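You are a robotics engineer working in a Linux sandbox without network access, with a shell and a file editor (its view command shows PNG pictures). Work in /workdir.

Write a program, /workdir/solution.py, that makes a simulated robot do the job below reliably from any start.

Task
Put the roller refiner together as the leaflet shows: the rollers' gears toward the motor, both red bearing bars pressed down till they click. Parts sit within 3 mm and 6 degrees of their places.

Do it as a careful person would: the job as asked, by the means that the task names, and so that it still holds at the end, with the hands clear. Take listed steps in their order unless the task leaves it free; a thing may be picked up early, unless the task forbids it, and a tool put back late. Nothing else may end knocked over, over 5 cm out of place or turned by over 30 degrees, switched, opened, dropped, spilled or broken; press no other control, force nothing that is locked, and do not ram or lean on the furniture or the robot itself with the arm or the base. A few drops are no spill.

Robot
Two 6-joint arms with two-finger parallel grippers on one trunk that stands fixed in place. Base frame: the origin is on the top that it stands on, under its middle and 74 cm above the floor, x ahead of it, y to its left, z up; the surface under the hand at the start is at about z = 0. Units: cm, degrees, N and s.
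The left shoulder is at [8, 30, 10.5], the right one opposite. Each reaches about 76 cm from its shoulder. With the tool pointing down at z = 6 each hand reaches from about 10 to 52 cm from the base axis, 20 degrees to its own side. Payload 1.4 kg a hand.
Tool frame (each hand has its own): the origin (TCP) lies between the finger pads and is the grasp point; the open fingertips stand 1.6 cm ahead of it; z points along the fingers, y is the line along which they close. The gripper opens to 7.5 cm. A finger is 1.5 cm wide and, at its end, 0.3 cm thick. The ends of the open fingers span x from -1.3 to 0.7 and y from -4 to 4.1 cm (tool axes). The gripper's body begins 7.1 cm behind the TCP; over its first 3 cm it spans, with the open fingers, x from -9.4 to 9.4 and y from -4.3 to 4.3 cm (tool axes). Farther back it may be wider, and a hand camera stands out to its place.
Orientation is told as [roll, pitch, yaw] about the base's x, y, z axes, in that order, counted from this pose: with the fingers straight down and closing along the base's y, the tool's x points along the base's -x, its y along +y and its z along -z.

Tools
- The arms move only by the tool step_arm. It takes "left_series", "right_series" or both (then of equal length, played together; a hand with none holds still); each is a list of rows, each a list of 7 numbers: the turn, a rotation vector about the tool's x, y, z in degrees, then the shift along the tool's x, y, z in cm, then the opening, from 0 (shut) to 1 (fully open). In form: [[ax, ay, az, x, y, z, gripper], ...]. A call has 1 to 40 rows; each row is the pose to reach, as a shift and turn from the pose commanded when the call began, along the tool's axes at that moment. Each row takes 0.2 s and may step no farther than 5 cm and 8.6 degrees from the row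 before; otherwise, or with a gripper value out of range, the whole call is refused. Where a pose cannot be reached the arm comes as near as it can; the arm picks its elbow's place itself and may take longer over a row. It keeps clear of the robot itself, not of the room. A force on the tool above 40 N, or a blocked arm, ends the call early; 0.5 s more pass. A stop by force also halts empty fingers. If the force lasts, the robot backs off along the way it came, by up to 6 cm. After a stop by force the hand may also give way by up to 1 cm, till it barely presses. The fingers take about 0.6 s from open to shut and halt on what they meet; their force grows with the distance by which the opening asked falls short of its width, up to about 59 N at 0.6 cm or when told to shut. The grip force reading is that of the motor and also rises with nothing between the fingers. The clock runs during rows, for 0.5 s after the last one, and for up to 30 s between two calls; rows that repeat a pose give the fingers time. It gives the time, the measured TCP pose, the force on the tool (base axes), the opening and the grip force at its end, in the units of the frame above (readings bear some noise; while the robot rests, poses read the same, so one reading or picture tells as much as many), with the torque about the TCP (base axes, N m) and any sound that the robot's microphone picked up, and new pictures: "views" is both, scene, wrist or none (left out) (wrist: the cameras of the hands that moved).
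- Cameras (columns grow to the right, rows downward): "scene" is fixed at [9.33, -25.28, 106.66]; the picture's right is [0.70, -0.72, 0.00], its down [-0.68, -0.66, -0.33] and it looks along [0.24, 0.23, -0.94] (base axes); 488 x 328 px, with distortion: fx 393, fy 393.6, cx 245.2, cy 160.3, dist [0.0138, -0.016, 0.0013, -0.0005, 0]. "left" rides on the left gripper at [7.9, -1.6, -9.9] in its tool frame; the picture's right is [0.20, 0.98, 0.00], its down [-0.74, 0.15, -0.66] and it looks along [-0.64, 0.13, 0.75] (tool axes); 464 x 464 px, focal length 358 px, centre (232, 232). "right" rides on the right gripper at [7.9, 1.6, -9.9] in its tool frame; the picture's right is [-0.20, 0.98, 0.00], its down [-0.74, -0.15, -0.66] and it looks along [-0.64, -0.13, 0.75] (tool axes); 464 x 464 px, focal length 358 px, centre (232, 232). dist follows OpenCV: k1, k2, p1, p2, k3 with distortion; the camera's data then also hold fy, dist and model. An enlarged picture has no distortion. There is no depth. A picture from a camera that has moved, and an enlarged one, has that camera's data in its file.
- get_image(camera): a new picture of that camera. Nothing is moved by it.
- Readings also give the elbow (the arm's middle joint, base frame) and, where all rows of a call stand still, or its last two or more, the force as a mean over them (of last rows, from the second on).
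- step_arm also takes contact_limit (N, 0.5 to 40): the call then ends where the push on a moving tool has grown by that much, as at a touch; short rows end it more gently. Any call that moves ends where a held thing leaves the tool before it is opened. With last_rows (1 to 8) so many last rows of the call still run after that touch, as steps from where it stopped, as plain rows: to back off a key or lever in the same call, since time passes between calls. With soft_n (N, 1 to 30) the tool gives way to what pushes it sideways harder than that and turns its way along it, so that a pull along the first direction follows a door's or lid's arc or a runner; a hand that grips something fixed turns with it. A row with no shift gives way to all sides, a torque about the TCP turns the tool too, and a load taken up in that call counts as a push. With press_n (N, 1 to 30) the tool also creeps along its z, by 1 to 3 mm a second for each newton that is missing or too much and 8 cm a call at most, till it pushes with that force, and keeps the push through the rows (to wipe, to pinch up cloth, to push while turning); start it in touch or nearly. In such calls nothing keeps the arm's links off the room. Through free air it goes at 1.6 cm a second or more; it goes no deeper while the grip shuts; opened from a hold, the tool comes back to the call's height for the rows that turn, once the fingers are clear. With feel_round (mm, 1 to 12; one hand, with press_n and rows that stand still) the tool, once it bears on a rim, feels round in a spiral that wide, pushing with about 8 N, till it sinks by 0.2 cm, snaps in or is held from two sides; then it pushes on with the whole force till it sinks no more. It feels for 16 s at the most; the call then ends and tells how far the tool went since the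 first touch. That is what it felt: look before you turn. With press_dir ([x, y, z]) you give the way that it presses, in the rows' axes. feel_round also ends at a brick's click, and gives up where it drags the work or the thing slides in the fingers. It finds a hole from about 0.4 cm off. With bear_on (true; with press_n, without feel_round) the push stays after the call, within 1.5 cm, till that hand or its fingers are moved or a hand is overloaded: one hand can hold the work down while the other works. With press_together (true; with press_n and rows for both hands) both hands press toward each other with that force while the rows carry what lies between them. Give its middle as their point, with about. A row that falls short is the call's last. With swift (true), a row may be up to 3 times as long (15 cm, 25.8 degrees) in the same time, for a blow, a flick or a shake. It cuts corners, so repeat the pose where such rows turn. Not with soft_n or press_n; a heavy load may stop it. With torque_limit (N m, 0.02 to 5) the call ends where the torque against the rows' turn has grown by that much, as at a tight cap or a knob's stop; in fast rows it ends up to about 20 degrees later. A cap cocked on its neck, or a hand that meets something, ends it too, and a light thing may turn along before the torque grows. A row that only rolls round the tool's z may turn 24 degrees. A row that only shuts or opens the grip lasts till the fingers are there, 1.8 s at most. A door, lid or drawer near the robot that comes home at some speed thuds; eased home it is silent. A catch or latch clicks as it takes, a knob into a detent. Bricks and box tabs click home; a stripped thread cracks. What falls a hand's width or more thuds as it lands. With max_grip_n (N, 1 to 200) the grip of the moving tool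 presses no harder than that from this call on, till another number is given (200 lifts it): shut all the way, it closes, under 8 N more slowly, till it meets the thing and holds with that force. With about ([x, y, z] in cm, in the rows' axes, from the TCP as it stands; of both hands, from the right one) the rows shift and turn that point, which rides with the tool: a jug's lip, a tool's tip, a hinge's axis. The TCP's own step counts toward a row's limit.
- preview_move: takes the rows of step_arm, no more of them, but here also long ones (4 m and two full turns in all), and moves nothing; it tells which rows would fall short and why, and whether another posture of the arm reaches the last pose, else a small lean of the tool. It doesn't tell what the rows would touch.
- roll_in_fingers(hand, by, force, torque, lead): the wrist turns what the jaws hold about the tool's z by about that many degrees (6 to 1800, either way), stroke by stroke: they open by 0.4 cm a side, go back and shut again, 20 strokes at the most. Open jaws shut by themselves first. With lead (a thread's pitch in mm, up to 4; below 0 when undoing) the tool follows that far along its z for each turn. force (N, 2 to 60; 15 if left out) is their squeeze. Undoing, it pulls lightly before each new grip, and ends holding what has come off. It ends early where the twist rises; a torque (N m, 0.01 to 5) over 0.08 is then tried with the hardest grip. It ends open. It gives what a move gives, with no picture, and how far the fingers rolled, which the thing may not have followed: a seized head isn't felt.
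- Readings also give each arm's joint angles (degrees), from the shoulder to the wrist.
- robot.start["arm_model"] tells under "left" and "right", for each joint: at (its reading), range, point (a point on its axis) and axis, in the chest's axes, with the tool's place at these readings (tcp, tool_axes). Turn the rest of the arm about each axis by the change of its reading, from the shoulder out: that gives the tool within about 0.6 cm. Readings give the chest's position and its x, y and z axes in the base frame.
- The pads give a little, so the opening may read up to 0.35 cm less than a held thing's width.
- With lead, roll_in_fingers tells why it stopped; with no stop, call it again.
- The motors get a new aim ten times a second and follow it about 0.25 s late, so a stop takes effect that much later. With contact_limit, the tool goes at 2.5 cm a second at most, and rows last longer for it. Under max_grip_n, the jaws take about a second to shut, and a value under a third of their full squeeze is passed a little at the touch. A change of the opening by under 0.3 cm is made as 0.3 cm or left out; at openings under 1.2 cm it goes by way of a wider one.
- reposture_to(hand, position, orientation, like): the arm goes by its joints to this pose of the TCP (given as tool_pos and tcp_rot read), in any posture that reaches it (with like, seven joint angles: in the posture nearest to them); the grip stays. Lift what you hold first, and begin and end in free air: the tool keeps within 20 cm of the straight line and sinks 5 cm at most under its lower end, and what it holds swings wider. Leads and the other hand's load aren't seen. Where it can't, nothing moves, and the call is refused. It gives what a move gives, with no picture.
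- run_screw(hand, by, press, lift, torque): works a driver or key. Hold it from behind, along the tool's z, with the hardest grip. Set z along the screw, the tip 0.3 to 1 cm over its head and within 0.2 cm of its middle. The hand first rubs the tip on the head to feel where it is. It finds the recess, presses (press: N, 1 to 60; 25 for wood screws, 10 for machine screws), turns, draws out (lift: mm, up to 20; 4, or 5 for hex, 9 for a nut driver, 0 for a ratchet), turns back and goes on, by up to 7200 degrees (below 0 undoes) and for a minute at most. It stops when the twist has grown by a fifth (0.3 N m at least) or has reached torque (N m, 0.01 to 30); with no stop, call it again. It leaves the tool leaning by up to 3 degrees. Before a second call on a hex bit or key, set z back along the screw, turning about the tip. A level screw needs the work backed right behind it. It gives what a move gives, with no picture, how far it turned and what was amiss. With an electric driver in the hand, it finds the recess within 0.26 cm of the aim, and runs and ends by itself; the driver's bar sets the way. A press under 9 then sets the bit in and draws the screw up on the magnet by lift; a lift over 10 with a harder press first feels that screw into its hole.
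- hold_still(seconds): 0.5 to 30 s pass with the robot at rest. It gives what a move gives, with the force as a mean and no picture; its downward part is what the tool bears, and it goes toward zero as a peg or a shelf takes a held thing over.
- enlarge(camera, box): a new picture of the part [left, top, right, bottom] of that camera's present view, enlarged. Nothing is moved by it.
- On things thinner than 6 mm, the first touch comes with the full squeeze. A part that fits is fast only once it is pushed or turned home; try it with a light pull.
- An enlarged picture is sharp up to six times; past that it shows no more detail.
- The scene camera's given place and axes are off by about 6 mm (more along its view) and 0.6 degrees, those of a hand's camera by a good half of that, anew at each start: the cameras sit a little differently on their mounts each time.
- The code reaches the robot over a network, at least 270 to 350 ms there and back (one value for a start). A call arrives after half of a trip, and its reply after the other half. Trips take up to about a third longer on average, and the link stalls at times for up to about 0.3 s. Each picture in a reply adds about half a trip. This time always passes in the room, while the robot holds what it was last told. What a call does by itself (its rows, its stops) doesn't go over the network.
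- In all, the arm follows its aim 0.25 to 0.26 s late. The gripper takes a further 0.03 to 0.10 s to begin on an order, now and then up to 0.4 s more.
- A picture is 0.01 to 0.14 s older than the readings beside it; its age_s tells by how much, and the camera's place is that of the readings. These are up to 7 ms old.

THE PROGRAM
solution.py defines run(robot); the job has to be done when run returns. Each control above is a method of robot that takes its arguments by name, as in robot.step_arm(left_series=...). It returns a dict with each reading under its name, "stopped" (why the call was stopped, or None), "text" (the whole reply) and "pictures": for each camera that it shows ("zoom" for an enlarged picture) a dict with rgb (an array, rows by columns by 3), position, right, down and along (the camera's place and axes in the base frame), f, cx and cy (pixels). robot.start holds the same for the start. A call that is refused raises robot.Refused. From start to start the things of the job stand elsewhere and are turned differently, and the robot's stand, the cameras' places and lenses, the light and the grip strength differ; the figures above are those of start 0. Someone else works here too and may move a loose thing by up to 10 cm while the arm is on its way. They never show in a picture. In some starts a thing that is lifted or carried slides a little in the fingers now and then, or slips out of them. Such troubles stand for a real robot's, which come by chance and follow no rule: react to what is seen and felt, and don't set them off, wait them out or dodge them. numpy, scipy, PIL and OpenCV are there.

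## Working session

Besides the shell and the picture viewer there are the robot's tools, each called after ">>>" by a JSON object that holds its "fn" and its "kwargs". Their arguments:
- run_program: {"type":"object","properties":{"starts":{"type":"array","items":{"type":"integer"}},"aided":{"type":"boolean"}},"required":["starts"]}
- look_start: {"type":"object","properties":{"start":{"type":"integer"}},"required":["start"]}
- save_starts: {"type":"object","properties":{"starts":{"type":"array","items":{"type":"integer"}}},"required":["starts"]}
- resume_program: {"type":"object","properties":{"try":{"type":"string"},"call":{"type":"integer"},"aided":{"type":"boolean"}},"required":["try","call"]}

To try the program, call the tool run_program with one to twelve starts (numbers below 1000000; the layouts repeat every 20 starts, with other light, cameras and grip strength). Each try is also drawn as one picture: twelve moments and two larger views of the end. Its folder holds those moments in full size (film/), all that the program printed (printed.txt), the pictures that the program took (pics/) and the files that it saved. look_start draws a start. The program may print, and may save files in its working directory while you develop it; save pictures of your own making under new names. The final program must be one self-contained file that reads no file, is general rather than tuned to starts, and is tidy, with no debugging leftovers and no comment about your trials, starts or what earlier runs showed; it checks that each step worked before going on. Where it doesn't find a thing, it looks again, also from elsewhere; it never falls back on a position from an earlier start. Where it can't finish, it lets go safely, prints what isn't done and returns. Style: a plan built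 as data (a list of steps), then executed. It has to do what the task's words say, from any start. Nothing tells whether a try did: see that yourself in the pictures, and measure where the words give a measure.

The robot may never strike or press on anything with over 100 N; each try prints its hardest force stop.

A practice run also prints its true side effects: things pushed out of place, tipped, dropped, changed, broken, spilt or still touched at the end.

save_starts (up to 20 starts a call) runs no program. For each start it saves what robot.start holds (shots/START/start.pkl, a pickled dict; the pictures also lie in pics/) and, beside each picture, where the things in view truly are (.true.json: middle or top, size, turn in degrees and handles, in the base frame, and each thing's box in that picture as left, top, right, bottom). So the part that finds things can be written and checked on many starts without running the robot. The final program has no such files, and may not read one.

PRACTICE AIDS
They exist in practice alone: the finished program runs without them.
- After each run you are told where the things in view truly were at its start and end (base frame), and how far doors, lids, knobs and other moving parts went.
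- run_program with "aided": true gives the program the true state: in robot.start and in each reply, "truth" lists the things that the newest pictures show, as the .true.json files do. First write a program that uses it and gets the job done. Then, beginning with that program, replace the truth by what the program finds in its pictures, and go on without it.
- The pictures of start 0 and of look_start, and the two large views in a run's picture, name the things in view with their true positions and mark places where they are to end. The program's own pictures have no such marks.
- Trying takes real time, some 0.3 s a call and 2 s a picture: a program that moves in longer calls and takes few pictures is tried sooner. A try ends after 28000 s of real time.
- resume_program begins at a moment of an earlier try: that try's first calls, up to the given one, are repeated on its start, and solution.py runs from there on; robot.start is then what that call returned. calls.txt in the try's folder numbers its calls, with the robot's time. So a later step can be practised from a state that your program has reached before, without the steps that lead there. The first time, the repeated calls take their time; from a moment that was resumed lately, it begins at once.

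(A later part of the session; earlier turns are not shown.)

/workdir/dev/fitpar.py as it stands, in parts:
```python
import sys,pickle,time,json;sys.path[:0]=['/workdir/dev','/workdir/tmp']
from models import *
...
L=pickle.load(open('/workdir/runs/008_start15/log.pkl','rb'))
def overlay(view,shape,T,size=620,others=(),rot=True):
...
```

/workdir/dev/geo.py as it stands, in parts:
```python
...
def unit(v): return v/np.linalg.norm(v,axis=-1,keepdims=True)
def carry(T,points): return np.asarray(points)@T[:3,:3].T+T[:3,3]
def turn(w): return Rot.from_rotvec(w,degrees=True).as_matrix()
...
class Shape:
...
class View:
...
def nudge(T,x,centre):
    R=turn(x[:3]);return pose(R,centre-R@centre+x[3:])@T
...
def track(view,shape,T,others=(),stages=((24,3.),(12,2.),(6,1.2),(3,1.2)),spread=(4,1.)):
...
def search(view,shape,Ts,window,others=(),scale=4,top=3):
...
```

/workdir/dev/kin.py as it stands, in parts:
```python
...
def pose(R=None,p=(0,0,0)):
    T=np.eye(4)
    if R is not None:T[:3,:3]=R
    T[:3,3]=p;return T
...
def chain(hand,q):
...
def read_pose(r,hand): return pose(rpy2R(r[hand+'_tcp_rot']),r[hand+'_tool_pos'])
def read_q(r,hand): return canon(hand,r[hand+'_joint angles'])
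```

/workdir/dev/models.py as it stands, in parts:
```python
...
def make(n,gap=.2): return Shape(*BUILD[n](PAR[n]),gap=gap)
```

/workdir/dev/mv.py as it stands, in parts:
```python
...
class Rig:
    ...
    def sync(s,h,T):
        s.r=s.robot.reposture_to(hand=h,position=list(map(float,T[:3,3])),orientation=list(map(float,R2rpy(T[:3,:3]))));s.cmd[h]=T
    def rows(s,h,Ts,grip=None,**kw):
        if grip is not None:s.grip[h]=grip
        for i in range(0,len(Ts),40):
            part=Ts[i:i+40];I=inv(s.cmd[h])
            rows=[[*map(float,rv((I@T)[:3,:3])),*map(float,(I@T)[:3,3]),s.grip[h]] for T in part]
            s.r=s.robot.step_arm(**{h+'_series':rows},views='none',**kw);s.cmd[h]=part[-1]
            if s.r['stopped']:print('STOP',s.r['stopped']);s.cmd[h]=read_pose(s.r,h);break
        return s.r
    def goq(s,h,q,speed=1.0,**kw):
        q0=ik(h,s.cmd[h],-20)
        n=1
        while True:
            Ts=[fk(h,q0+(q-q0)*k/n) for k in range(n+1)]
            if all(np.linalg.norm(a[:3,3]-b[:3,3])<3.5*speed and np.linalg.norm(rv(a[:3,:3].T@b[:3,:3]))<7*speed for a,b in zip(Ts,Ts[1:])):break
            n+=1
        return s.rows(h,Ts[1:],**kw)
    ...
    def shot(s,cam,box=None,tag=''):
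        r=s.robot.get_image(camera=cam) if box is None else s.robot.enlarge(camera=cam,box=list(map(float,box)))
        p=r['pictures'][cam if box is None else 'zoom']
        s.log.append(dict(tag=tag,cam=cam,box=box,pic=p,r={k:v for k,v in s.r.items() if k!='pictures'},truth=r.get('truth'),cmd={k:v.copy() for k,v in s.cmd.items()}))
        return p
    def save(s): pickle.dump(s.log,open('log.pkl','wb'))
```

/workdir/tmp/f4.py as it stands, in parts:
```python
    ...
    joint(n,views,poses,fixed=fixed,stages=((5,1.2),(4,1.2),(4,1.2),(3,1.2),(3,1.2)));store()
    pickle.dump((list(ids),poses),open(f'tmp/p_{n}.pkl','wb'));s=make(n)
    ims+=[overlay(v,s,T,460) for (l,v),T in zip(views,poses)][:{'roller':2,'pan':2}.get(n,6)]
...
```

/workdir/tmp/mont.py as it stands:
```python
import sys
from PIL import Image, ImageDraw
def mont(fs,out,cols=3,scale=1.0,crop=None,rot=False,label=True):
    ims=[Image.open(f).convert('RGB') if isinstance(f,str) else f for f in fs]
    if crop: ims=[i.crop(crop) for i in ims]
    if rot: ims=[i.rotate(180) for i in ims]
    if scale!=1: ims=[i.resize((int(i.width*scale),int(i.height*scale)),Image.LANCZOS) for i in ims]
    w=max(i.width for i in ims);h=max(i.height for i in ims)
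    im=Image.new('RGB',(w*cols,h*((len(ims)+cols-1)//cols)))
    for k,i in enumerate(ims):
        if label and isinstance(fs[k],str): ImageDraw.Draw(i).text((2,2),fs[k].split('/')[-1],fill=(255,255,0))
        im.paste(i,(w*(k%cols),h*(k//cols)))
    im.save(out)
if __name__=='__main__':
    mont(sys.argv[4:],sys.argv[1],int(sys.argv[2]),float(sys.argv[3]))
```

```bash
cd /workdir; cat > tmp/e1.py <<'E'
import sys;sys.path[:0]=['/workdir/dev','/workdir/tmp']
from fitpar import *
from scipy.optimize import least_squares
E=pose(turn([.04,1.43,.1]),(.1,.03,-.1))
X={'right':E@pose(turn([-30.77,-37.09,96.41]),[7.64,1.56,-9.53]),'left':E@pose(turn([-35.13,-28.67,73.91]),[8.,-2.03,-9.83])}
obs=[]
for n,ids in dict(refiner=range(12),roller=range(12,17),pan=range(17,21),hopper=range(21,27),chute=range(27,35),bar=range(35,41)).items():
    p=pickle.load(open(f'tmp/p_{n}.pkl','rb'));print(n,len(p),len(ids))
    if len(p)==len(ids) and n!='roller':obs+=[(n,L[i],T) for i,T in zip(ids,p)]
names=sorted({o[0] for o in obs});W0={}
for n,l,T in obs:W0.setdefault(n,read_pose(l['r'],l['cam'])@X[l['cam']]@T)
W0['refiner']=pose(None,(25,-1.5,.9))
MASS=[(1,(0,0,13),1.47),(2,(-5,0,12),.98),(3,(0,0,5),.47),(4,(0,0,0),.4),(5,(0,0,6),.5)]
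AX=[2,1,1,1,0,2]
def torque(h,q):
    C=chain(h,q);t=np.zeros(6)
    for k,c,m in MASS:
        p=carry(C[k],np.array(c,float))
        for j in range(k+1):t[j]+=np.cross(p-C[j][:3,3],[0,0,-9.81*m])@C[j][:3,AX[j]]/100
    return t
TQ=[torque(l['cam'],read_q(l['r'],l['cam'])) for n,l,T in obs]
def dp(x):return pose(turn(x[:3]),x[3:])
def res(x,mode,show=False):
    r=[];P={h:x[24*i:24*i+24] for i,h in enumerate(BASE)};O=x[48:].reshape(-1,6)
    for (n,l,T),tq in zip(obs,TQ):
        h=l['cam'];p=P[h];q=read_q(l['r'],h);q=q+p[:6]+p[6:12]*tq+p[12:18]*np.sign(tq.round(3))
        D=inv(W0[n]@dp(O[names.index(n)]))@fk(h,q)@X[h]@dp(p[18:])@T
        e=np.r_[rv(D[:3,:3]),D[:3,3]];r+=list(e/([.2]*3+[.08]*3)/(1 if n=='refiner' else 3))
        if show:print(n,h,tq,e)
    for p in P.values():r+=list(p/np.repeat([3,mode[0],mode[1],.2,.1],[6,6,6,3,3]))
    k=names.index('refiner');r+=list(O[k]/[.01,.01,.3,.05,.05,.01])
    return np.array(r)
for mode in ((1e-3,1e-3),(2,1e-3),(2,1)):
    s=least_squares(res,np.zeros(48+6*len(names)),args=(mode,),loss='soft_l1',x_scale='jac',max_nfev=30);print(mode,s.cost);print(s.x[:48].reshape(-1,6));
    if mode==(2,1e-3):res(s.x,mode,True)
E
python3 tmp/e1.py
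```

```text
refiner 12 12
roller 2 5
pan 2 4
hopper 2 6
chute 2 8
bar 2 6
(0.001, 0.001) 60.333162195424336
[[ 0.27  0.39  0.31  2.95 -0.54  1.16]
 [ 0.   -0.    0.    0.   -0.    0.  ]
 [ 0.    0.    0.    0.    0.    0.  ]
 [-0.04 -0.12 -0.06 -0.02 -0.16  0.07]
 [-0.09  0.79 -0.29  3.58  1.35 -3.04]
 [-0.   -0.    0.    0.   -0.   -0.  ]
 [ 0.    0.   -0.    0.   -0.   -0.  ]
 [ 0.01  0.09  0.06 -0.   -0.25  0.18]]
(2, 0.001) 42.474426103347625
[[ 0.06  0.24 -2.35  2.78 -0.82  0.8 ]
 [-0.    0.02  0.53  0.56 -0.7   0.  ]
 [ 0.    0.   -0.    0.    0.    0.  ]
 [-0.13 -0.12 -0.07 -0.01 -0.16  0.13]
 [ 0.17  1.17 -0.65  3.29  1.8  -2.97]
 [ 0.   -0.1   0.1   0.11 -3.09 -0.  ]
 [-0.    0.   -0.    0.    0.    0.  ]
 [-0.04  0.11  0.11 -0.02 -0.22  0.16]]
refiner right [0.   4.4  4.51 0.37 0.09 0.  ] [ 0.31  0.15  0.2   0.    0.05 -0.02]
refiner right [0.   3.48 4.77 0.16 0.21 0.  ] [ 0.23 -0.16 -0.03 -0.05 -0.09  0.04]
refiner right [0.   0.17 5.25 0.8  0.1  0.  ] [-0.2   0.17 -0.05 -0.07  0.    0.07]
refiner right [ 0.    5.15  4.53 -0.1   0.22  0.  ] [ 0.03 -0.   -0.07 -0.16 -0.22 -0.04]
refiner right [ 0.    3.31  4.76  0.46 -0.    0.  ] [-0.02 -0.01  0.06  0.1  -0.02  0.01]
refiner right [ 0.    4.41  4.66  0.32  0.06 -0.  ] [ 0.32  0.04 -0.08  0.05  0.03 -0.03]
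refiner left [ 0.    5.21  4.67  0.32 -0.08  0.  ] [-0.19  0.05 -0.21  0.   -0.04 -0.02]
refiner left [ 0.    4.79  4.65  0.04 -0.22  0.  ] [-0.18 -0.12 -0.01 -0.01  0.08  0.01]
refiner left [ 0.    1.98  5.21  0.73 -0.09  0.  ] [ 0.08  0.1   0.04 -0.12 -0.02  0.01]
refiner left [ 0.    6.39  4.47 -0.16 -0.22 -0.  ] [-0.06 -0.06  0.06 -0.07  0.12 -0.08]
refiner left [ 0.    3.74  5.06  0.57  0.02 -0.  ] [ 0.09 -0.09  0.06  0.07 -0.03  0.01]
refiner left [ 0.    3.09  4.81  0.21 -0.21  0.  ] [-0.16  0.08  0.08  0.    0.07  0.07]
(2, 1) 38.24049658625101
[[ 0.02  0.06 -2.66  2.82 -0.84  0.77]
 [ 0.    0.05  0.63  0.35 -1.88  0.  ]
 [-0.    0.01 -0.23  0.1   0.22  0.  ]
 [-0.06 -0.08 -0.06 -0.   -0.18  0.14]
 [ 0.3   1.02 -0.58  3.19  1.93 -2.82]
 [-0.   -0.08  0.1  -0.13 -4.85 -0.  ]
 [ 0.    0.11 -0.06  0.18  0.24 -0.  ]
 [ 0.04  0.06  0.07 -0.02 -0.23  0.11]]
```

```bash
cd /workdir
cat > solution.py <<'E'
import sys;sys.path.insert(0,'/workdir/dev')
from collect import *
def run(robot):
    g=Rig(robot);h='left'
    T=g.cmd[h].copy();T[2,3]+=2;g.sync(h,T)
    g.goq(h,np.array([-10,-5,90,70,0,0.]))
    q0=np.array([-50,0,100,66,-10,-20.]);print(fk(h,q0))
    def rd():return ik(h,read_pose(g.r,h),-20)
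    g.goq(h,q0)
    for s in (.5,.5,1,2,4,8,16):
        print('t',g.r['time'],rd()-q0,(read_pose(g.r,h)-g.cmd[h])[:3,3]);g.r=robot.hold_still(seconds=s)
    print(g.r['text'])
    for d in ([3,-3,3,-3,3,3],[-3,3,-3,3,-3,-3]):
        g.goq(h,q0+d);g.goq(h,q0);print('arrive',d,rd()-q0)
        c=q0.copy()
        for k in range(7):
            c=c+(q0-rd());g.rows(h,[fk(h,c)]);print('  int',c-q0,rd()-q0,(read_pose(g.r,h)-fk(h,q0))[:3,3])
    for d in ([3,-3,3,-3,3,3],[-3,3,-3,3,-3,-3]):
        g.goq(h,q0+d);g.goq(h,q0);print('arrive',d,rd()-q0)
        g.rows(h,[fk(h,q0+a*np.array([.6,.6,.6,1,1,1])) for a in (1,1,-.85,-.85,.7,.7,-.55,-.55,.4,.4,-.25,-.25,0)]);print('  dither',rd()-q0)
    for j in range(6):
        for d in (2,0,-2,0):
            q=q0.copy();q[j]+=d*(1 if j<3 else 2);g.goq(h,q);g.r=robot.hold_still(seconds=.5);print(j,d,rd()-q)
            g.shot(h,box=[66,0,398,332],tag=(j,d))
    print(g.log[-1]['pic'].keys(),[g.log[-1]['pic'][k] for k in ('position','right')])
    g.save()
E
```

```text
(no output)
```

>>> {"fn": "run_program", "kwargs": {"starts": [15], "aided": true}}

```text
start 15: the program ran to its end; ended at 140 s after 106 calls; force stops 0; side effects: none; picture: runs/010_start15/film.png
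truly, at the start (base frame, cm): drip pan middle [20.3, 23.0, 1.7], turned -90.0 degrees; refiner roller middle [32.6, 16.0, 4.0], turned -90.0 degrees; refiner roller middle [32.6, 23.0, 4.0], turned -90.0 degrees; refiner roller middle [32.6, 30.0, 4.0], turned -90.0 degrees; feed hopper middle [28.4, -19.2, 3.0], turned -104.0 degrees; take-off chute middle [33.5, -33.8, 3.6], turned -90.0 degrees; bearing bar middle [24.4, -35.7, 1.5], turned 62.0 degrees; bearing bar middle [4.4, -13.8, 0.6], turned -32.0 degrees; refiner leaflet middle [56.5, -7.3, 13.3], turned -97.0 degrees; roller refiner middle [28.1, -2.1, 6.2], turned -90.0 degrees; roller kit board middle [27.5, -2.5, 2.2], turned -90.0 degrees
truly, at the end (base frame, cm): drip pan middle [20.3, 23.0, 1.7], turned -90.0 degrees; refiner roller middle [32.6, 16.0, 4.0], turned -90.0 degrees; refiner roller middle [32.6, 23.0, 4.0], turned -90.0 degrees; refiner roller middle [32.6, 30.0, 4.0], turned -90.0 degrees; feed hopper middle [28.4, -19.2, 3.0], turned -104.0 degrees; take-off chute middle [33.5, -33.8, 3.6], turned -90.0 degrees; bearing bar middle [24.4, -35.7, 1.5], turned 62.0 degrees; bearing bar middle [4.4, -13.8, 0.6], turned -32.0 degrees; roller refiner middle [28.1, -2.1, 6.2], turned -90.0 degrees; roller kit board middle [27.5, -2.5, 2.2], turned -90.0 degrees; refiner leaflet middle [56.5, -7.3, 13.3], turned -97.0 degrees
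0.14 -0.36 -0.37] [-0.01 -0.05  0.01]
  int [ 0.04 -0.14 -0.16  0.08  0.03  0.1 ] [-0.05  0.18 -0.19  0.17 -0.21 -0.29] [ 0.03 -0.01  0.  ]
  int [ 0.09 -0.33  0.03 -0.09  0.25  0.39] [ 0.11  0.08 -0.09  0.07  0.24  0.27] [0.01 0.   0.  ]
  int [-0.03 -0.41  0.12 -0.16  0.01  0.11] [-0.01  0.17 -0.23  0.17  0.11  0.15] [-0.   -0.04  0.02]
arrive [-3, 3, -3, 3, -3, -3] [-0.2   0.71 -0.37  0.27 -0.01 -0.19]
  int [ 0.2  -0.71  0.37 -0.27  0.01  0.19] [ 0.01 -0.23 -0.05  0.14 -0.03  0.  ] [-0.02  0.05  0.13]
  int [ 0.19 -0.48  0.42 -0.42  0.04  0.18] [ 0.02 -0.18 -0.02  0.05 -0.03  0.01] [-0.    0.03  0.09]
  int [ 0.17 -0.3   0.44 -0.47  0.07  0.18] [ 0.   -0.2   0.24 -0.17 -0.03 -0.01] [-0.01  0.03 -0.01]
  int [ 0.16 -0.1   0.2  -0.29  0.1   0.19] [-0.04 -0.21  0.25 -0.17 -0.04 -0.05] [-0.03  0.02 -0.01]
  int [ 0.2   0.12 -0.05 -0.12  0.14  0.24] [-0.05 -0.2   0.25 -0.19 -0.05 -0.06] [-0.03  0.01 -0.02]
  int [ 0.25  0.31 -0.3   0.06  0.19  0.3 ] [ 0.04  0.05  0.07  0.02  0.08 -0.  ] [-0.02  0.02 -0.06]
  int [ 0.21  0.26 -0.37  0.05  0.11  0.3 ] [ 0.04  0.11 -0.04 -0.02  0.04  0.01] [ 0.03 -0.02 -0.03]
arrive [3, -3, 3, -3, 3, 3] [ 0.45 -0.52  0.46 -0.28  0.38  0.54]
  dither [-0.09  0.22 -0.04  0.09  0.01 -0.04]
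arrive [-3, 3, -3, 3, -3, -3] [-0.47  0.65 -0.39  0.21 -0.43 -0.34]
  dither [-0.19  0.19 -0.07  0.21 -0.11 -0.15]
0 2 [-0.12  0.12  0.05  0.13 -0.07  0.02]
0 0 [ 0.16  0.23 -0.23  0.33 -0.12 -0.19]
0 -2 [ 0.21  0.28 -0.28  0.29 -0.01 -0.14]
0 0 [-0.25  0.14 -0.16  0.3  -0.05  0.09]
1 2 [-0.02 -0.93  0.41 -0.2   0.08  0.32]
1 0 [0.07 0.42 0.26 0.08 0.08 0.26]
1 -2 [-0.03  0.12  0.11  0.03 -0.08  0.13]
1 0 [ 0.01 -0.68  0.39 -0.28 -0.05  0.13]
2 2 [-0.   -0.68  0.21 -0.25  0.13  0.14]
2 0 [-0.02 -0.33  0.37 -0.    0.05  0.05]
2 -2 [-0.13 -0.16  0.37 -0.05 -0.05  0.04]
2 0 [-0.14 -0.21 -0.04 -0.13  0.01  0.07]
3 2 [-0.01 -0.18 -0.05 -0.14  0.15  0.03]
3 0 [-0.18 -0.05 -0.07  0.32 -0.05 -0.13]
3 -2 [-0.11 -0.01 -0.13  0.57 -0.02 -0.02]
3 0 [-0.13 -0.08 -0.03 -0.28  0.08 -0.01]
4 2 [-0.21 -0.1   0.06 -0.42 -0.51 -0.22]
4 0 [-0.08  0.01 -0.09  0.02  0.32  0.01]
4 -2 [-0.14  0.05 -0.1   0.04  0.41 -0.11]
4 0 [-0.13  0.03 -0.05  0.03 -0.42 -0.07]
5 2 [ 0.04  0.01 -0.06 -0.01 -0.09 -0.23]
5 0 [ 0.04 -0.01 -0.07  0.03 -0.04  0.2 ]
5 -2 [-0.   -0.01 -0.05  0.07 -0.02  0.51]
5 0 [-0.02  0.01 -0.08  0.06 -0.05 -0.24]
dict_keys(['position', 'right', 'down', 'along', 'f', 'cx', 'cy', 'age_s', 'rgb']) [array([15.38, 11.62, 21.46]), array([0.29, 0.96, 0.02])]
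```

```bash
cd /workdir; head -42 runs/010_start15/printed.txt; cat > tmp/e2.py <<'E'
import sys;sys.path[:0]=['/workdir/dev','/workdir/tmp']
from fitpar import *
from scipy.optimize import least_squares
D=pickle.load(open('runs/010_start15/log.pkl','rb'))
E=pose(turn([.04,1.43,.1]),(.1,.03,-.1));X=E@pose(turn([-35.13,-28.67,73.91]),[8.,-2.03,-9.83]);off=np.array([0.27,0.39,0.31,2.95,-0.54,1.16])
W=pose(None,(25,-1.5,.9));sh=make('refiner',.15);P,ps=pickle.load(open('tmp/p_grip3.pkl','rb'))
def grip(p,o):
    S=[]
    for s in (-1,1):
        sec=lambda z,f,b,i,t:box((b-.1,f+.1),(s*(o/2+i-.1),s*(o/2+t+.1)),(z,))
        A=[sec(*(p[k+str(n)] for k in 'zfbit')) for n in range(4)]
        for a,b in zip(A,A[1:]):S.append((np.vstack([a,b]),'dark'))
    return S,[]
G=Shape(*grip(P,7.5));prev=None
for l in D:
    v=View(l['pic']);q=ik('left',read_pose(l['r'],'left'),-20);T0=inv(fk('left',q+off)@X)@W
    T,s=track(v,sh,T0,[(G,inv(X))],stages=((10,2.),(6,1.2),(3,1.),(2,1.)));e=ik('left',W@inv(T)@inv(X),-20)-q-off
    Dl=W@inv(T)@inv(X);print(l['tag'],round(s,2),e,(Dl-fk('left',q+off))[:3,3])
overlay(v,sh,T,900,[(G,inv(X))]).save('tmp/z.png')
E
python3 tmp/e2.py
```

```text
[[-0.83  0.47  0.29 25.7 ]
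 [ 0.47  0.88 -0.07  8.71]
 [-0.28  0.08 -0.96 14.22]
 [ 0.    0.    0.    1.  ]]
t 4.6 [ 0.41 -0.33 -0.03 -0.04  0.61  0.33] [0.04 0.04 0.16]
t 5.9 [ 0.43 -0.35  0.01 -0.06  0.61  0.34] [0.04 0.05 0.15]
t 7.2 [ 0.45 -0.26 -0.06  0.02  0.65  0.35] [0.04 0.05 0.14]
t 9.1 [ 0.45 -0.26 -0.06  0.02  0.65  0.35] [0.04 0.05 0.14]
t 11.9 [ 0.41 -0.25 -0.03  0.01  0.55  0.31] [0.04 0.06 0.12]
t 16.7 [ 0.39 -0.26  0.01 -0.01  0.54  0.29] [0.03 0.06 0.11]
t 25.5 [ 0.48 -0.27  0.09 -0.01  0.6   0.37] [0.03 0.11 0.07]
time: 42.3
left_tool_pos: [25.72, 8.83, 14.24]
left_tcp_rot: [4.1, -16.5, -29.3]
left_wrist_force: [0.2, 0.2, 0.2]
left_mean force: [-0.28, 0.37, 0.42]
left_moment: [-0.01, 0.06, 0.01]
left_opening: 7.5
left_grasp_force: 0.1
left_joint angles: [49.6, -0.2, 0.0, 100.1, 65.9, 99.5, 19.7]
left_elbow: [7.19, 28.5, 36.91]
right_tool_pos: [39.81, -29.58, 12.0]
right_tcp_rot: [0.4, 1.5, -0.1]
right_wrist_force: [-1.0, 1.5, 0.2]
right_mean force: [-0.03, 0.08, -0.07]
right_moment: [-0.01, 0.0, 0.0]
right_opening: 7.5
right_grasp_force: 0.0
right_joint angles: [0.4, 26.3, 0.0, 73.6, 81.7, 89.6, 0.6]
right_elbow: [19.7, -29.9, 34.22]
chest position: [-0.0, 0.02, 10.5]
chest axes: [[1.0, 0.0, 0.0], [0.0, 1.0, 0.0], [0.0, 0.0, 1.0]]
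arrive [3, -3, 3, -3, 3, 3] [ 0.54 -0.54  0.75 -0.56  0.45  0.45]
  int [-0.54  0.54 -0.75  0.56 -0.45 -0.45] [-0.09  0.17 -0.05  0.    0.09  0.07] [-0.03 -0.07 -0.06]
  int [-0.45  0.37 -0.7   0.56 -0.55 -0.51] [-0.03  0.25 -0.25  0.21  0.14  0.12] [-0.02 -0.05 -0.01]
  int [-0.42  0.12 -0.46  0.35 -0.69 -0.63] [-0.22  0.12 -0.14  0.13 -0.36 -0.36] [-0.01 -0.04  0.01]
  int [-0.2  -0.   -0.32  0.21 -0.33 -0.28] [-0.24  0.14 -0.16  0.14 -0.36 -0.37] [-0.01 -0.05  0.01]
  int [ 0.04 -0.14 -0.16  0.08  0.03  0.1 ] [-0.05  0.18 -0.19  0.17 -0.21 -0.29] [ 0.03 -0.01  0.  ]
  int [ 0.09 -0.33  0.03 -0.09  0.25  0.39] [ 0.11  0.08 -0.09  0.07  0.24  0.27] [0.01 0.   0.  ]
  int [-0.03 -0.41  0.12 -0.16  0.01  0.11] [-0.01  0.17 -0.23  0.17  0.11  0.15] [-0.   -0.04  0.02]
arrive [-3, 3, -3, 3, -3, -3] [-0.2   0.71 -0.37  0.27 -0.01 -0.19]
  int [ 0.2  -0.71  0.37 -0.27  0.01  0.19] [ 0.01 -0.23 -0.05  0.14 -0.03  0.  ] [-0.02  0.05  0.13]
(0, 2) 0.52 [-0.23 -4.17  5.06 -4.59 -0.79  1.11] [-0.09  0.4  -0.35]
(0, 0) 0.56 [-1.76 -1.3   2.64 -2.99 -2.93 -3.7 ] [-0.02 -0.38 -0.51]
(0, -2) 0.56 [-1.59 -1.12  2.54 -2.98 -2.92 -3.3 ] [ 0.06 -0.34 -0.54]
(0, 0) 0.5 [-0.76 -3.07  4.14 -3.95 -1.42 -0.33] [-0.08  0.12 -0.41]
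(1, 2) 0.57 [-1.7  -1.84  2.96 -3.13 -2.57 -2.61] [-0.12 -0.27 -0.42]
(1, 0) 0.57 [-1.8  -1.95  3.14 -3.16 -2.61 -2.78] [-0.18 -0.25 -0.45]
(1, -2) 0.57 [-2.13 -1.48  2.9  -3.02 -3.   -3.81] [-0.2  -0.43 -0.55]
(1, 0) 0.56 [-2.04 -1.46  2.7  -2.87 -2.87 -3.74] [-0.19 -0.42 -0.47]
(2, 2) 0.55 [-1.74 -1.87  3.11 -3.26 -2.58 -2.8 ] [-0.12 -0.27 -0.5 ]
(2, 0) 0.56 [-1.95 -1.56  2.93 -3.15 -2.88 -3.7 ] [-0.14 -0.4  -0.53]
(2, -2) 0.55 [-1.58 -2.22  3.45 -3.31 -2.54 -2.36] [-0.16 -0.14 -0.44]
(2, 0) 0.59 [-1.78 -1.3   2.62 -2.97 -2.84 -3.64] [-0.06 -0.4  -0.51]
(3, 2) 0.56 [-2.04 -1.59  2.93 -3.12 -2.67 -4.04] [-0.2  -0.45 -0.58]
(3, 0) 0.55 [-1.78 -1.43  2.75 -2.99 -2.8  -3.53] [-0.09 -0.36 -0.51]
(3, -2) 0.55 [-1.39 -2.11  3.34 -3.36 -2.44 -1.98] [-0.08 -0.12 -0.41]
(3, 0) 0.57 [-1.7  -1.38  2.76 -3.14 -2.74 -3.53] [-0.04 -0.4  -0.53]
(4, 2) 0.51 [-2.25 -2.45  4.06 -4.03 -3.61 -3.2 ] [-0.18 -0.2  -0.64]
(4, 0) 0.51 [-1.9  -1.45  2.69 -2.92 -2.89 -3.52] [-0.12 -0.37 -0.47]
(4, -2) 0.54 [-2.82 -3.86  5.51 -4.41 -3.6  -4.75] [-0.7  -0.14 -0.61]
(4, 0) 0.56 [-2.07 -3.19  4.84 -4.5  -3.2  -3.1 ] [-0.28 -0.11 -0.63]
(5, 2) 0.59 [-2.19 -1.23  2.47 -2.68 -3.11 -4.12] [-0.2  -0.47 -0.46]
(5, 0) 0.55 [-2.04 -1.36  2.72 -3.02 -2.99 -3.74] [-0.13 -0.44 -0.52]
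(5, -2) 0.56 [-1.57 -2.37  3.52 -3.41 -2.41 -2.25] [-0.17 -0.13 -0.44]
(5, 0) 0.55 [-1.88 -1.42  2.76 -3.03 -2.83 -3.64] [-0.11 -0.41 -0.52]
```

View /workdir/tmp/z.png

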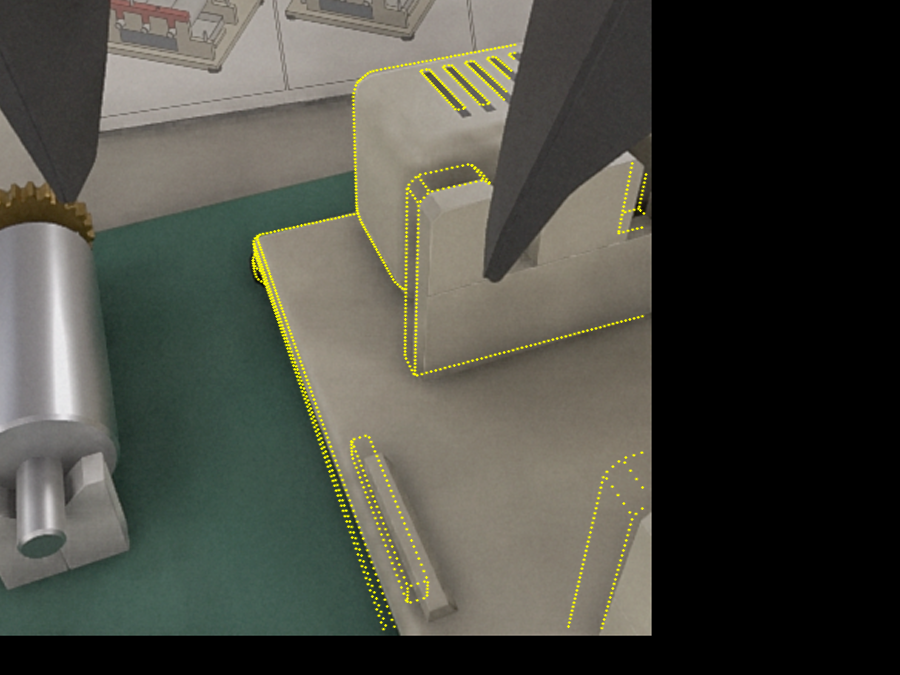

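```bash
cd /workdir; python3 - <<'E'
s=open('tmp/e2.py').read()
s=s.replace("    T,s=track(v,sh,T0,[(G,inv(X))],stages=((10,2.),(6,1.2),(3,1.),(2,1.)));","    O=[(G,inv(X))];c=carry(T0,sh.middle);T,s=max((track(v,sh,T1,O,stages=((16,2.),(10,2.),(6,1.2),(3,1.),(2,1.))) for _,T1 in search(v,sh,[nudge(T0,np.r_[unit(c)*a,unit(c)*d],c) for a in (-3,0,3) for d in (-.7,0,.7)],40,O,scale=2,top=4)),key=lambda a:a[1]);")
open('tmp/e2.py','w').write(s)
E
python3 tmp/e2.py
```

```text
(0, 2) 0.75 [ 0.79  1.78 -1.59 -0.41  0.03  0.88] [ 0.91 -0.34 -0.09]
(0, 0) 0.75 [ 1.26  1.65 -1.46 -0.45  0.18  1.08] [ 1.01 -0.19 -0.1 ]
(0, -2) 0.75 [ 1.43  1.41 -1.24 -0.53  0.26  1.29] [ 1.02 -0.11 -0.09]
(0, 0) 0.76 [ 0.92  1.7  -1.5  -0.44  0.15  0.97] [ 0.9  -0.33 -0.1 ]
(1, 2) 0.77 [ 0.92  1.74 -1.63 -0.36  0.01  0.92] [ 0.95 -0.31 -0.08]
(1, 0) 0.76 [ 0.96  1.68 -1.45 -0.46  0.08  0.95] [ 0.92 -0.29 -0.12]
(1, -2) 0.75 [ 1.02  1.63 -1.3  -0.52  0.18  1.06] [ 0.91 -0.26 -0.13]
(1, 0) 0.76 [ 1.02  1.65 -1.48 -0.38  0.18  1.07] [ 0.92 -0.26 -0.08]
(2, 2) 0.7 [ 0.99  1.65 -1.26 -0.77 -0.02  0.81] [ 0.98 -0.31 -0.17]
(2, 0) 0.77 [ 1.04  1.6  -1.33 -0.55  0.09  1.03] [ 0.95 -0.25 -0.12]
(2, -2) 0.78 [ 1.2   1.64 -1.41 -0.44  0.3   1.17] [ 0.97 -0.21 -0.11]
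(2, 0) 0.76 [ 1.18  1.7  -1.5  -0.41  0.18  1.04] [ 0.99 -0.23 -0.1 ]
(3, 2) 0.64 [ 1.09  2.49 -2.04 -0.4   0.04  0.19] [ 1.1  -0.5  -0.22]
(3, 0) 0.76 [ 1.25  1.66 -1.44 -0.45  0.26  1.17] [ 0.99 -0.21 -0.11]
(3, -2) 0.79 [ 1.2   1.56 -1.34 -0.45  0.38  1.18] [ 0.94 -0.19 -0.11]
(3, 0) 0.76 [ 1.14  1.75 -1.55 -0.38  0.15  1.06] [ 0.99 -0.24 -0.1 ]
(4, 2) 0.77 [ 1.29  1.65 -1.5  -0.29  0.13  1.19] [ 1.03 -0.15 -0.07]
(4, 0) 0.76 [ 1.11  1.6  -1.36 -0.53  0.15  0.99] [ 0.96 -0.25 -0.12]
(4, -2) 0.68 [ 1.    2.06 -1.75 -0.4  -0.04  0.54] [ 1.02 -0.35 -0.15]
(4, 0) 0.76 [ 1.14  1.66 -1.5  -0.42  0.04  1.02] [ 1.   -0.22 -0.08]
(5, 2) 0.71 [ 1.03  1.46 -1.16 -0.72  0.16  0.9 ] [ 0.92 -0.27 -0.14]
(5, 0) 0.76 [ 0.98  1.68 -1.45 -0.45  0.07  1.04] [ 0.94 -0.27 -0.11]
(5, -2) 0.75 [ 1.03  1.7  -1.5  -0.39  0.08  1.08] [ 0.95 -0.25 -0.1 ]
(5, 0) 0.75 [ 1.07  1.64 -1.44 -0.42  0.15  1.02] [ 0.94 -0.24 -0.1 ]
```

View /workdir/tmp/z.png

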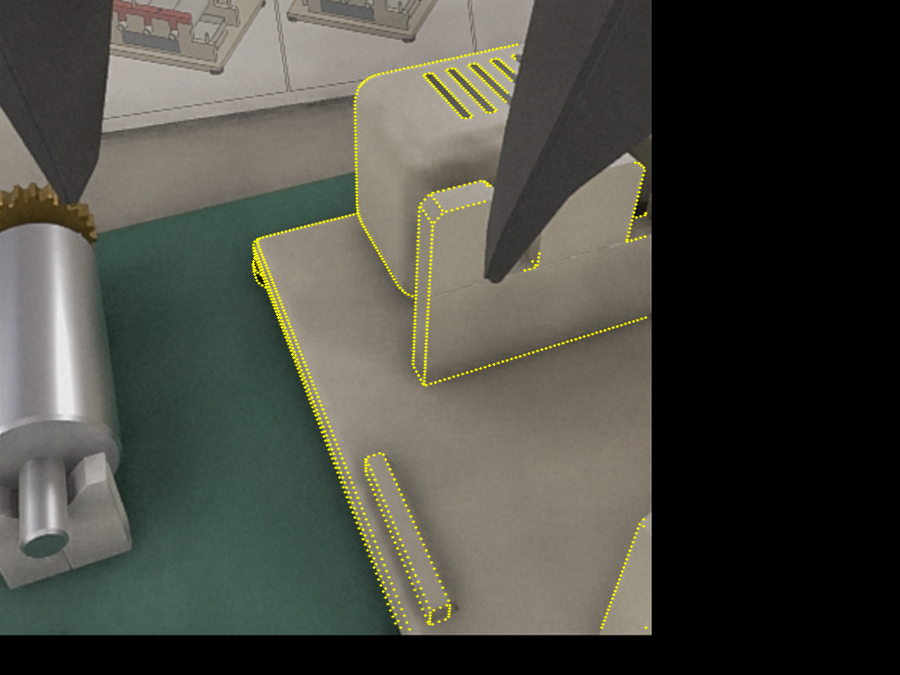

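```bash
cd /workdir; python3 - <<'E'
s=open('tmp/e1.py').read()
s=s.replace("print(s.x[:48].reshape(-1,6));","print(s.x[:54].reshape(-1,6));")
s=s.replace("for mode in ((1e-3,1e-3),(2,1e-3),(2,1)):","import sys\nfor mode in ((1e-3,1e-3),(2,1e-3),(2,1)):")
open('tmp/e1.py','w').write(s)
open('tmp/e1b.py','w').write(s.replace("loss='soft_l1',",""))
E
python3 tmp/e1.py | grep -v ^refiner; python3 tmp/e1b.py
```

```text
roller 2 5
pan 2 4
hopper 2 6
chute 2 8
bar 2 6
(0.001, 0.001) 60.333162195424336
[[ 0.27  0.39  0.31  2.95 -0.54  1.16]
 [ 0.   -0.    0.    0.   -0.    0.  ]
 [ 0.    0.    0.    0.    0.    0.  ]
 [-0.04 -0.12 -0.06 -0.02 -0.16  0.07]
 [-0.09  0.79 -0.29  3.58  1.35 -3.04]
 [-0.   -0.    0.    0.   -0.   -0.  ]
 [ 0.    0.   -0.    0.   -0.   -0.  ]
 [ 0.01  0.09  0.06 -0.   -0.25  0.18]
 [-0.    0.    0.   -1.01 -0.01  0.  ]]
(2, 0.001) 42.474426103347625
[[ 0.06  0.24 -2.35  2.78 -0.82  0.8 ]
 [-0.    0.02  0.53  0.56 -0.7   0.  ]
 [ 0.    0.   -0.    0.    0.    0.  ]
 [-0.13 -0.12 -0.07 -0.01 -0.16  0.13]
 [ 0.17  1.17 -0.65  3.29  1.8  -2.97]
 [ 0.   -0.1   0.1   0.11 -3.09 -0.  ]
 [-0.    0.   -0.    0.    0.    0.  ]
 [-0.04  0.11  0.11 -0.02 -0.22  0.16]
 [ 0.    0.    0.12 -0.97  0.    0.  ]]
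(2, 1) 38.24049658625101
[[ 0.02  0.06 -2.66  2.82 -0.84  0.77]
 [ 0.    0.05  0.63  0.35 -1.88  0.  ]
 [-0.    0.01 -0.23  0.1   0.22  0.  ]
 [-0.06 -0.08 -0.06 -0.   -0.18  0.14]
 [ 0.3   1.02 -0.58  3.19  1.93 -2.82]
 [-0.   -0.08  0.1  -0.13 -4.85 -0.  ]
 [ 0.    0.11 -0.06  0.18  0.24 -0.  ]
 [ 0.04  0.06  0.07 -0.02 -0.23  0.11]
 [ 0.    0.    0.12 -0.99 -0.    0.  ]]
refiner 12 12
roller 2 5
pan 2 4
hopper 2 6
chute 2 8
bar 2 6
(0.001, 0.001) 156.02641153343728
[[ 0.76  1.61 -1.18  3.46 -0.48  1.77]
 [ 0.   -0.    0.    0.   -0.   -0.  ]
 [ 0.    0.   -0.    0.    0.   -0.  ]
 [-0.06 -0.14 -0.13  0.02 -0.3   0.2 ]
 [-0.74  1.63 -1.36  3.88  1.31 -3.57]
 [-0.   -0.    0.    0.   -0.   -0.  ]
 [ 0.    0.   -0.    0.   -0.    0.  ]
 [ 0.05  0.08  0.11 -0.06 -0.37  0.33]
 [-0.    0.   -0.1  -0.36 -0.06 -0.  ]]
(2, 0.001) 91.14547352971731
[[ 0.57  1.86 -3.93  3.08 -0.97  1.33]
 [ 0.   -0.06  0.59  0.25 -1.93  0.  ]
 [-0.    0.   -0.    0.    0.   -0.  ]
 [-0.15 -0.13 -0.12  0.02 -0.21  0.15]
 [-0.37  2.66 -2.93  3.6   1.99 -3.51]
 [ 0.   -0.16  0.31 -0.26 -4.75 -0.  ]
 [ 0.    0.   -0.    0.    0.    0.  ]
 [ 0.01  0.13  0.15 -0.06 -0.27  0.22]
 [ 0.   -0.    0.12 -0.25 -0.01  0.  ]]
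refiner right [0.   4.4  4.51 0.37 0.09 0.  ] [ 0.26 -0.04  0.13 -0.01  0.09 -0.1 ]
refiner right [0.   3.48 4.77 0.16 0.21 0.  ] [ 0.34 -0.23 -0.15 -0.07 -0.16  0.11]
refiner right [0.   0.17 5.25 0.8  0.1  0.  ] [-0.48  0.11 -0.21 -0.13  0.    0.14]
refiner right [ 0.    5.15  4.53 -0.1   0.22  0.  ] [ 0.26 -0.25 -0.33 -0.18 -0.29  0.01]
refiner right [ 0.    3.31  4.76  0.46 -0.    0.  ] [-0.41 -0.14 -0.05  0.07  0.08 -0.02]
refiner right [ 0.    4.41  4.66  0.32  0.06 -0.  ] [ 0.22 -0.05 -0.12 -0.03  0.12 -0.11]
refiner left [ 0.    5.21  4.67  0.32 -0.08  0.  ] [-0.07 -0.11 -0.15 -0.07 -0.11 -0.11]
refiner left [ 0.    4.79  4.65  0.04 -0.22  0.  ] [-0.32 -0.21  0.12 -0.01  0.15  0.03]
refiner left [ 0.    1.98  5.21  0.73 -0.09  0.  ] [ 0.33 -0.04  0.18 -0.13 -0.1   0.03]
refiner left [ 0.    6.39  4.47 -0.16 -0.22 -0.  ] [-0.24 -0.27  0.26 -0.11  0.15 -0.08]
refiner left [ 0.    3.74  5.06  0.57  0.02 -0.  ] [ 0.47 -0.23  0.17  0.04 -0.14 -0.01]
refiner left [ 0.    3.09  4.81  0.21 -0.21  0.  ] [-0.26  0.05  0.21 -0.02  0.18  0.14]
(2, 1) 85.76002327324056
[[ 0.55  1.54 -3.93  3.09 -0.99  1.32]
 [ 0.   -0.03  0.68  0.13 -2.97  0.  ]
 [-0.    0.17 -0.44  0.06  0.19 -0.  ]
 [-0.1  -0.1  -0.11  0.03 -0.22  0.15]
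 [-0.3   2.39 -2.94  3.54  2.04 -3.43]
 [ 0.   -0.16  0.38 -0.64 -5.8   0.  ]
 [-0.    0.27 -0.33  0.18  0.18 -0.  ]
 [ 0.06  0.08  0.12 -0.07 -0.26  0.2 ]
 [-0.   -0.    0.12 -0.25 -0.01  0.  ]]
```

```bash
cd /workdir; python3 - <<'E'
s=open('tmp/e1.py').read()
s=s.replace("print(n,len(p),len(ids))","")
s=s.replace("    if len(p)==len(ids) and n!='roller':","    if len(p)==2:\n        ids,p=(p if isinstance(p[0][0],int) else p[::-1]) if not isinstance(p[0],range) else p\n    if n!='roller':")
s=s.replace("[.01,.01,.3,.05,.05,.01]","[.01,.01,3,3,3,.01]").replace("(1 if n=='refiner' else 3)","(1 if n=='refiner' else 2)")
s+="\n    for n,o in zip(names,s.x[48:].reshape(-1,6)):W=W0[n]@dp(o);print(n,carry(W,make(n).middle),W[:3,3],Rot.from_matrix(W[:3,:3]).as_euler('xyz',degrees=True))\n"
open('tmp/e1c.py','w').write(s)
E
python3 tmp/e1c.py
```

```text
(0.001, 0.001) 64.29805384267117
[[-0.02  0.08  0.7   2.78 -0.5   0.96]
 [ 0.   -0.    0.    0.    0.   -0.  ]
 [ 0.    0.    0.    0.    0.    0.  ]
 [-0.01 -0.11 -0.04 -0.03 -0.12  0.07]
 [ 0.    0.28  0.6   3.18  1.26 -2.87]
 [-0.   -0.    0.    0.   -0.   -0.  ]
 [ 0.    0.    0.    0.    0.   -0.  ]
 [ 0.    0.11  0.11 -0.02 -0.12  0.04]
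 [ 3.06  2.96  0.62  0.11  0.08 -2.34]]
bar [ 22.6  -36.23   1.51] [ 22.9  -36.39   1.51] [90.47  0.64 61.77]
chute [ 31.91 -34.31   3.42] [ 31.9  -34.07   2.73] [ -0.54  -0.34 -90.01]
hopper [ 26.78 -19.62   2.87] [ 26.76 -19.61   0.75] [  -0.62   -0.05 -103.85]
pan [18.71 23.23  1.6 ] [18.7  23.22  0.8 ] [ 1.23  0.46 89.61]
refiner [26.85 -2.22  6.2 ] [23.73 -1.59  0.9 ] [-0.    0.   -0.09]
(2, 0.001) 49.70965341682195
[[-0.24 -0.31 -1.74  2.71 -0.71  0.58]
 [-0.    0.04  0.49  0.66 -0.1   0.  ]
 [-0.   -0.   -0.    0.    0.    0.  ]
 [-0.08 -0.11 -0.05 -0.03 -0.15  0.17]
 [ 0.15  0.36 -0.13  3.15  1.37 -2.85]
 [ 0.   -0.03  0.13  0.38 -0.71  0.  ]
 [-0.    0.   -0.    0.    0.    0.  ]
 [-0.01  0.11  0.12 -0.03 -0.17  0.1 ]
 [ 2.79  3.09  0.54  0.12  0.05 -2.2 ]]
refiner right [0.   4.4  4.51 0.37 0.09 0.  ] [0.47 0.38 0.23 0.01 0.08 0.06]
refiner right [0.   3.48 4.77 0.16 0.21 0.  ] [ 0.14 -0.08 -0.02  0.04 -0.14 -0.01]
refiner right [0.   0.17 5.25 0.8  0.1  0.  ] [ 0.01  0.28  0.1  -0.09 -0.02  0.01]
refiner right [ 0.    5.15  4.53 -0.1   0.22  0.  ] [-0.05  0.1  -0.07 -0.04 -0.22 -0.07]
refiner right [ 0.    3.31  4.76  0.46 -0.    0.  ] [ 0.19  0.39  0.16  0.02 -0.05  0.02]
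refiner right [ 0.    4.41  4.66  0.32  0.06 -0.  ] [ 0.5   0.35 -0.04  0.04  0.03  0.02]
refiner left [ 0.    5.21  4.67  0.32 -0.08  0.  ] [-0.32  0.12 -0.24  0.03 -0.02  0.01]
refiner left [ 0.    4.79  4.65  0.04 -0.22  0.  ] [-0.1  -0.11 -0.05 -0.01  0.05  0.  ]
refiner left [ 0.    1.98  5.21  0.73 -0.09  0.  ] [-0.03  0.21 -0.06 -0.11  0.    0.  ]
refiner left [ 0.    6.39  4.47 -0.16 -0.22 -0.  ] [-0.06  0.01 -0.   -0.05  0.1  -0.07]
refiner left [ 0.    3.74  5.06  0.57  0.02 -0.  ] [-0.07 -0.02  0.02  0.08 -0.    0.01]
refiner left [ 0.    3.09  4.81  0.21 -0.21  0.  ] [-0.11  0.11  0.01  0.03  0.03  0.04]
pan left [ 0.    3.77  4.45 -0.18 -0.05 -0.  ] [ 0.9  -0.06 -0.1  -0.08  0.06 -0.04]
pan left [ 0.    3.71  4.51 -0.11  0.04 -0.  ] [-1.63  0.21 -0.3   0.03 -0.07  0.19]
pan left [ 0.    4.01  4.45 -0.18 -0.   -0.  ] [-0.58 -0.09  0.14  0.01  0.   -0.06]
pan left [ 0.    3.75  4.44 -0.19 -0.04 -0.  ] [ 0.74 -0.04  0.24  0.03 -0.   -0.03]
hopper right [ 0.    5.04  4.3  -0.29  0.1   0.  ] [-0.02 -0.05 -0.03 -0.09 -0.17  0.07]
hopper right [ 0.    3.75  4.43 -0.19 -0.19  0.  ] [0.18 0.7  2.34 0.02 0.18 0.02]
hopper right [ 0.    4.26  4.47 -0.16  0.15 -0.  ] [-0.03  0.11 -0.27  0.02 -0.08 -0.03]
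hopper right [ 0.    4.89  4.31 -0.29  0.12 -0.  ] [-0.04 -0.24  0.01  0.04 -0.12 -0.09]
hopper right [ 0.    5.47  4.46 -0.17 -0.09 -0.  ] [-0.04 -0.1   0.09 -0.02  0.04  0.01]
hopper right [ 0.    4.54  4.59  0.06 -0.08  0.  ] [-0.03 -0.11 -0.3   0.02  0.23  0.01]
chute right [ 0.    5.58  4.44 -0.17  0.11  0.  ] [ 0.01 -0.1   0.14 -0.16 -0.1  -0.01]
chute right [ 0.    5.17  4.32 -0.28  0.2   0.  ] [ 0.12 -0.43 -0.31  0.05 -0.04  0.03]
chute right [ 0.    3.65  4.73  0.1  -0.2   0.  ] [ 0.01 -0.16  0.18 -0.06  0.14  0.1 ]
chute right [0.   3.16 5.05 0.42 0.   0.  ] [ 0.08  0.23 -0.14  0.05  0.01 -0.02]
chute right [ 0.    5.44  4.59  0.    0.07 -0.  ] [ 0.09  0.15 -0.02  0.02 -0.03 -0.05]
chute right [ 0.    5.89  4.48 -0.15  0.03 -0.  ] [-0.31  0.2   0.11  0.01 -0.17 -0.03]
chute right [ 0.    3.42  4.73  0.26 -0.06 -0.  ] [-0.01  0.03  0.15 -0.04  0.14  0.03]
chute right [ 0.    4.66  4.58  0.05 -0.06  0.  ] [-0.05 -0.01 -0.15  0.12  0.05 -0.04]
bar right [ 0.    4.25  4.38 -0.23  0.09  0.  ] [ 0.04 -0.07 -0.06  0.05  0.01 -0.05]
bar right [ 0.    3.7   4.49 -0.13  0.09  0.  ] [-0.11 -0.16 -0.16 -0.05  0.01 -0.05]
bar right [ 0.    3.42  4.52 -0.09 -0.12 -0.  ] [ 0.31  0.2  -0.09 -0.    0.01  0.08]
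bar right [ 0.    4.22  4.45 -0.18 -0.06 -0.  ] [ 0.16 -0.05 -0.09 -0.12 -0.01 -0.04]
bar right [ 0.    2.99  4.67  0.04  0.02 -0.  ] [-0.19  0.17  0.21  0.11 -0.03  0.09]
bar right [ 0.    4.17  4.48 -0.15  0.04  0.  ] [-0.16 -0.08  0.23  0.    0.01 -0.02]
bar [ 22.73 -36.29   1.49] [ 23.03 -36.45   1.49] [90.2   0.73 61.9 ]
chute [ 32.01 -34.33   3.43] [ 32.01 -34.09   2.74] [ -0.34  -0.51 -89.89]
hopper [ 26.92 -19.56   2.88] [ 26.91 -19.56   0.76] [  -0.3    -0.   -103.71]
pan [19.02 23.2   1.57] [19.02 23.2   0.77] [ 0.48  0.35 89.73]
refiner [26.82 -2.19  6.2 ] [23.7  -1.57  0.9 ] [0.   0.   0.02]
(2, 1) 44.43586367781322
[[-0.25 -0.4  -2.05  2.79 -0.71  0.59]
 [-0.    0.06  0.58  0.43 -0.92 -0.  ]
 [ 0.   -0.04 -0.19  0.09  0.16 -0.  ]
 [-0.05 -0.08 -0.03 -0.02 -0.19  0.18]
 [ 0.19  0.34 -0.06  3.12  1.42 -2.81]
 [ 0.   -0.04  0.13 -0.05 -1.72 -0.  ]
 [-0.    0.04 -0.01  0.16  0.13  0.  ]
 [-0.    0.08  0.09 -0.03 -0.17  0.07]
 [ 2.76  3.1   0.47  0.1   0.04 -2.19]]
bar [ 22.72 -36.31   1.48] [ 23.02 -36.47   1.47] [90.17  0.81 61.91]
chute [ 31.96 -34.35   3.43] [ 31.96 -34.11   2.74] [ -0.4  -0.6 -89.9]
hopper [ 26.92 -19.56   2.88] [ 26.91 -19.56   0.76] [  -0.26   -0.04 -103.7 ]
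pan [19.03 23.21  1.57] [19.02 23.21  0.77] [ 0.39  0.29 89.69]
refiner [26.8  -2.21  6.2 ] [23.68 -1.58  0.9 ] [0.   0.   0.01]
```

```bash
cd /workdir; df -h . | tail -1
python3 - <<'E'
import sys;sys.path.insert(0,'tmp')
from mont import mont
mont(['big/%02d.png'%i for i in (12,14,17,22,27,30,35,36,38)],'tmp/m0.png',3,0.36,crop=(0,0,1856,1400),rot=True)
E
```

```text
/dev/vda        252G  2.5G   79G   4% /
```

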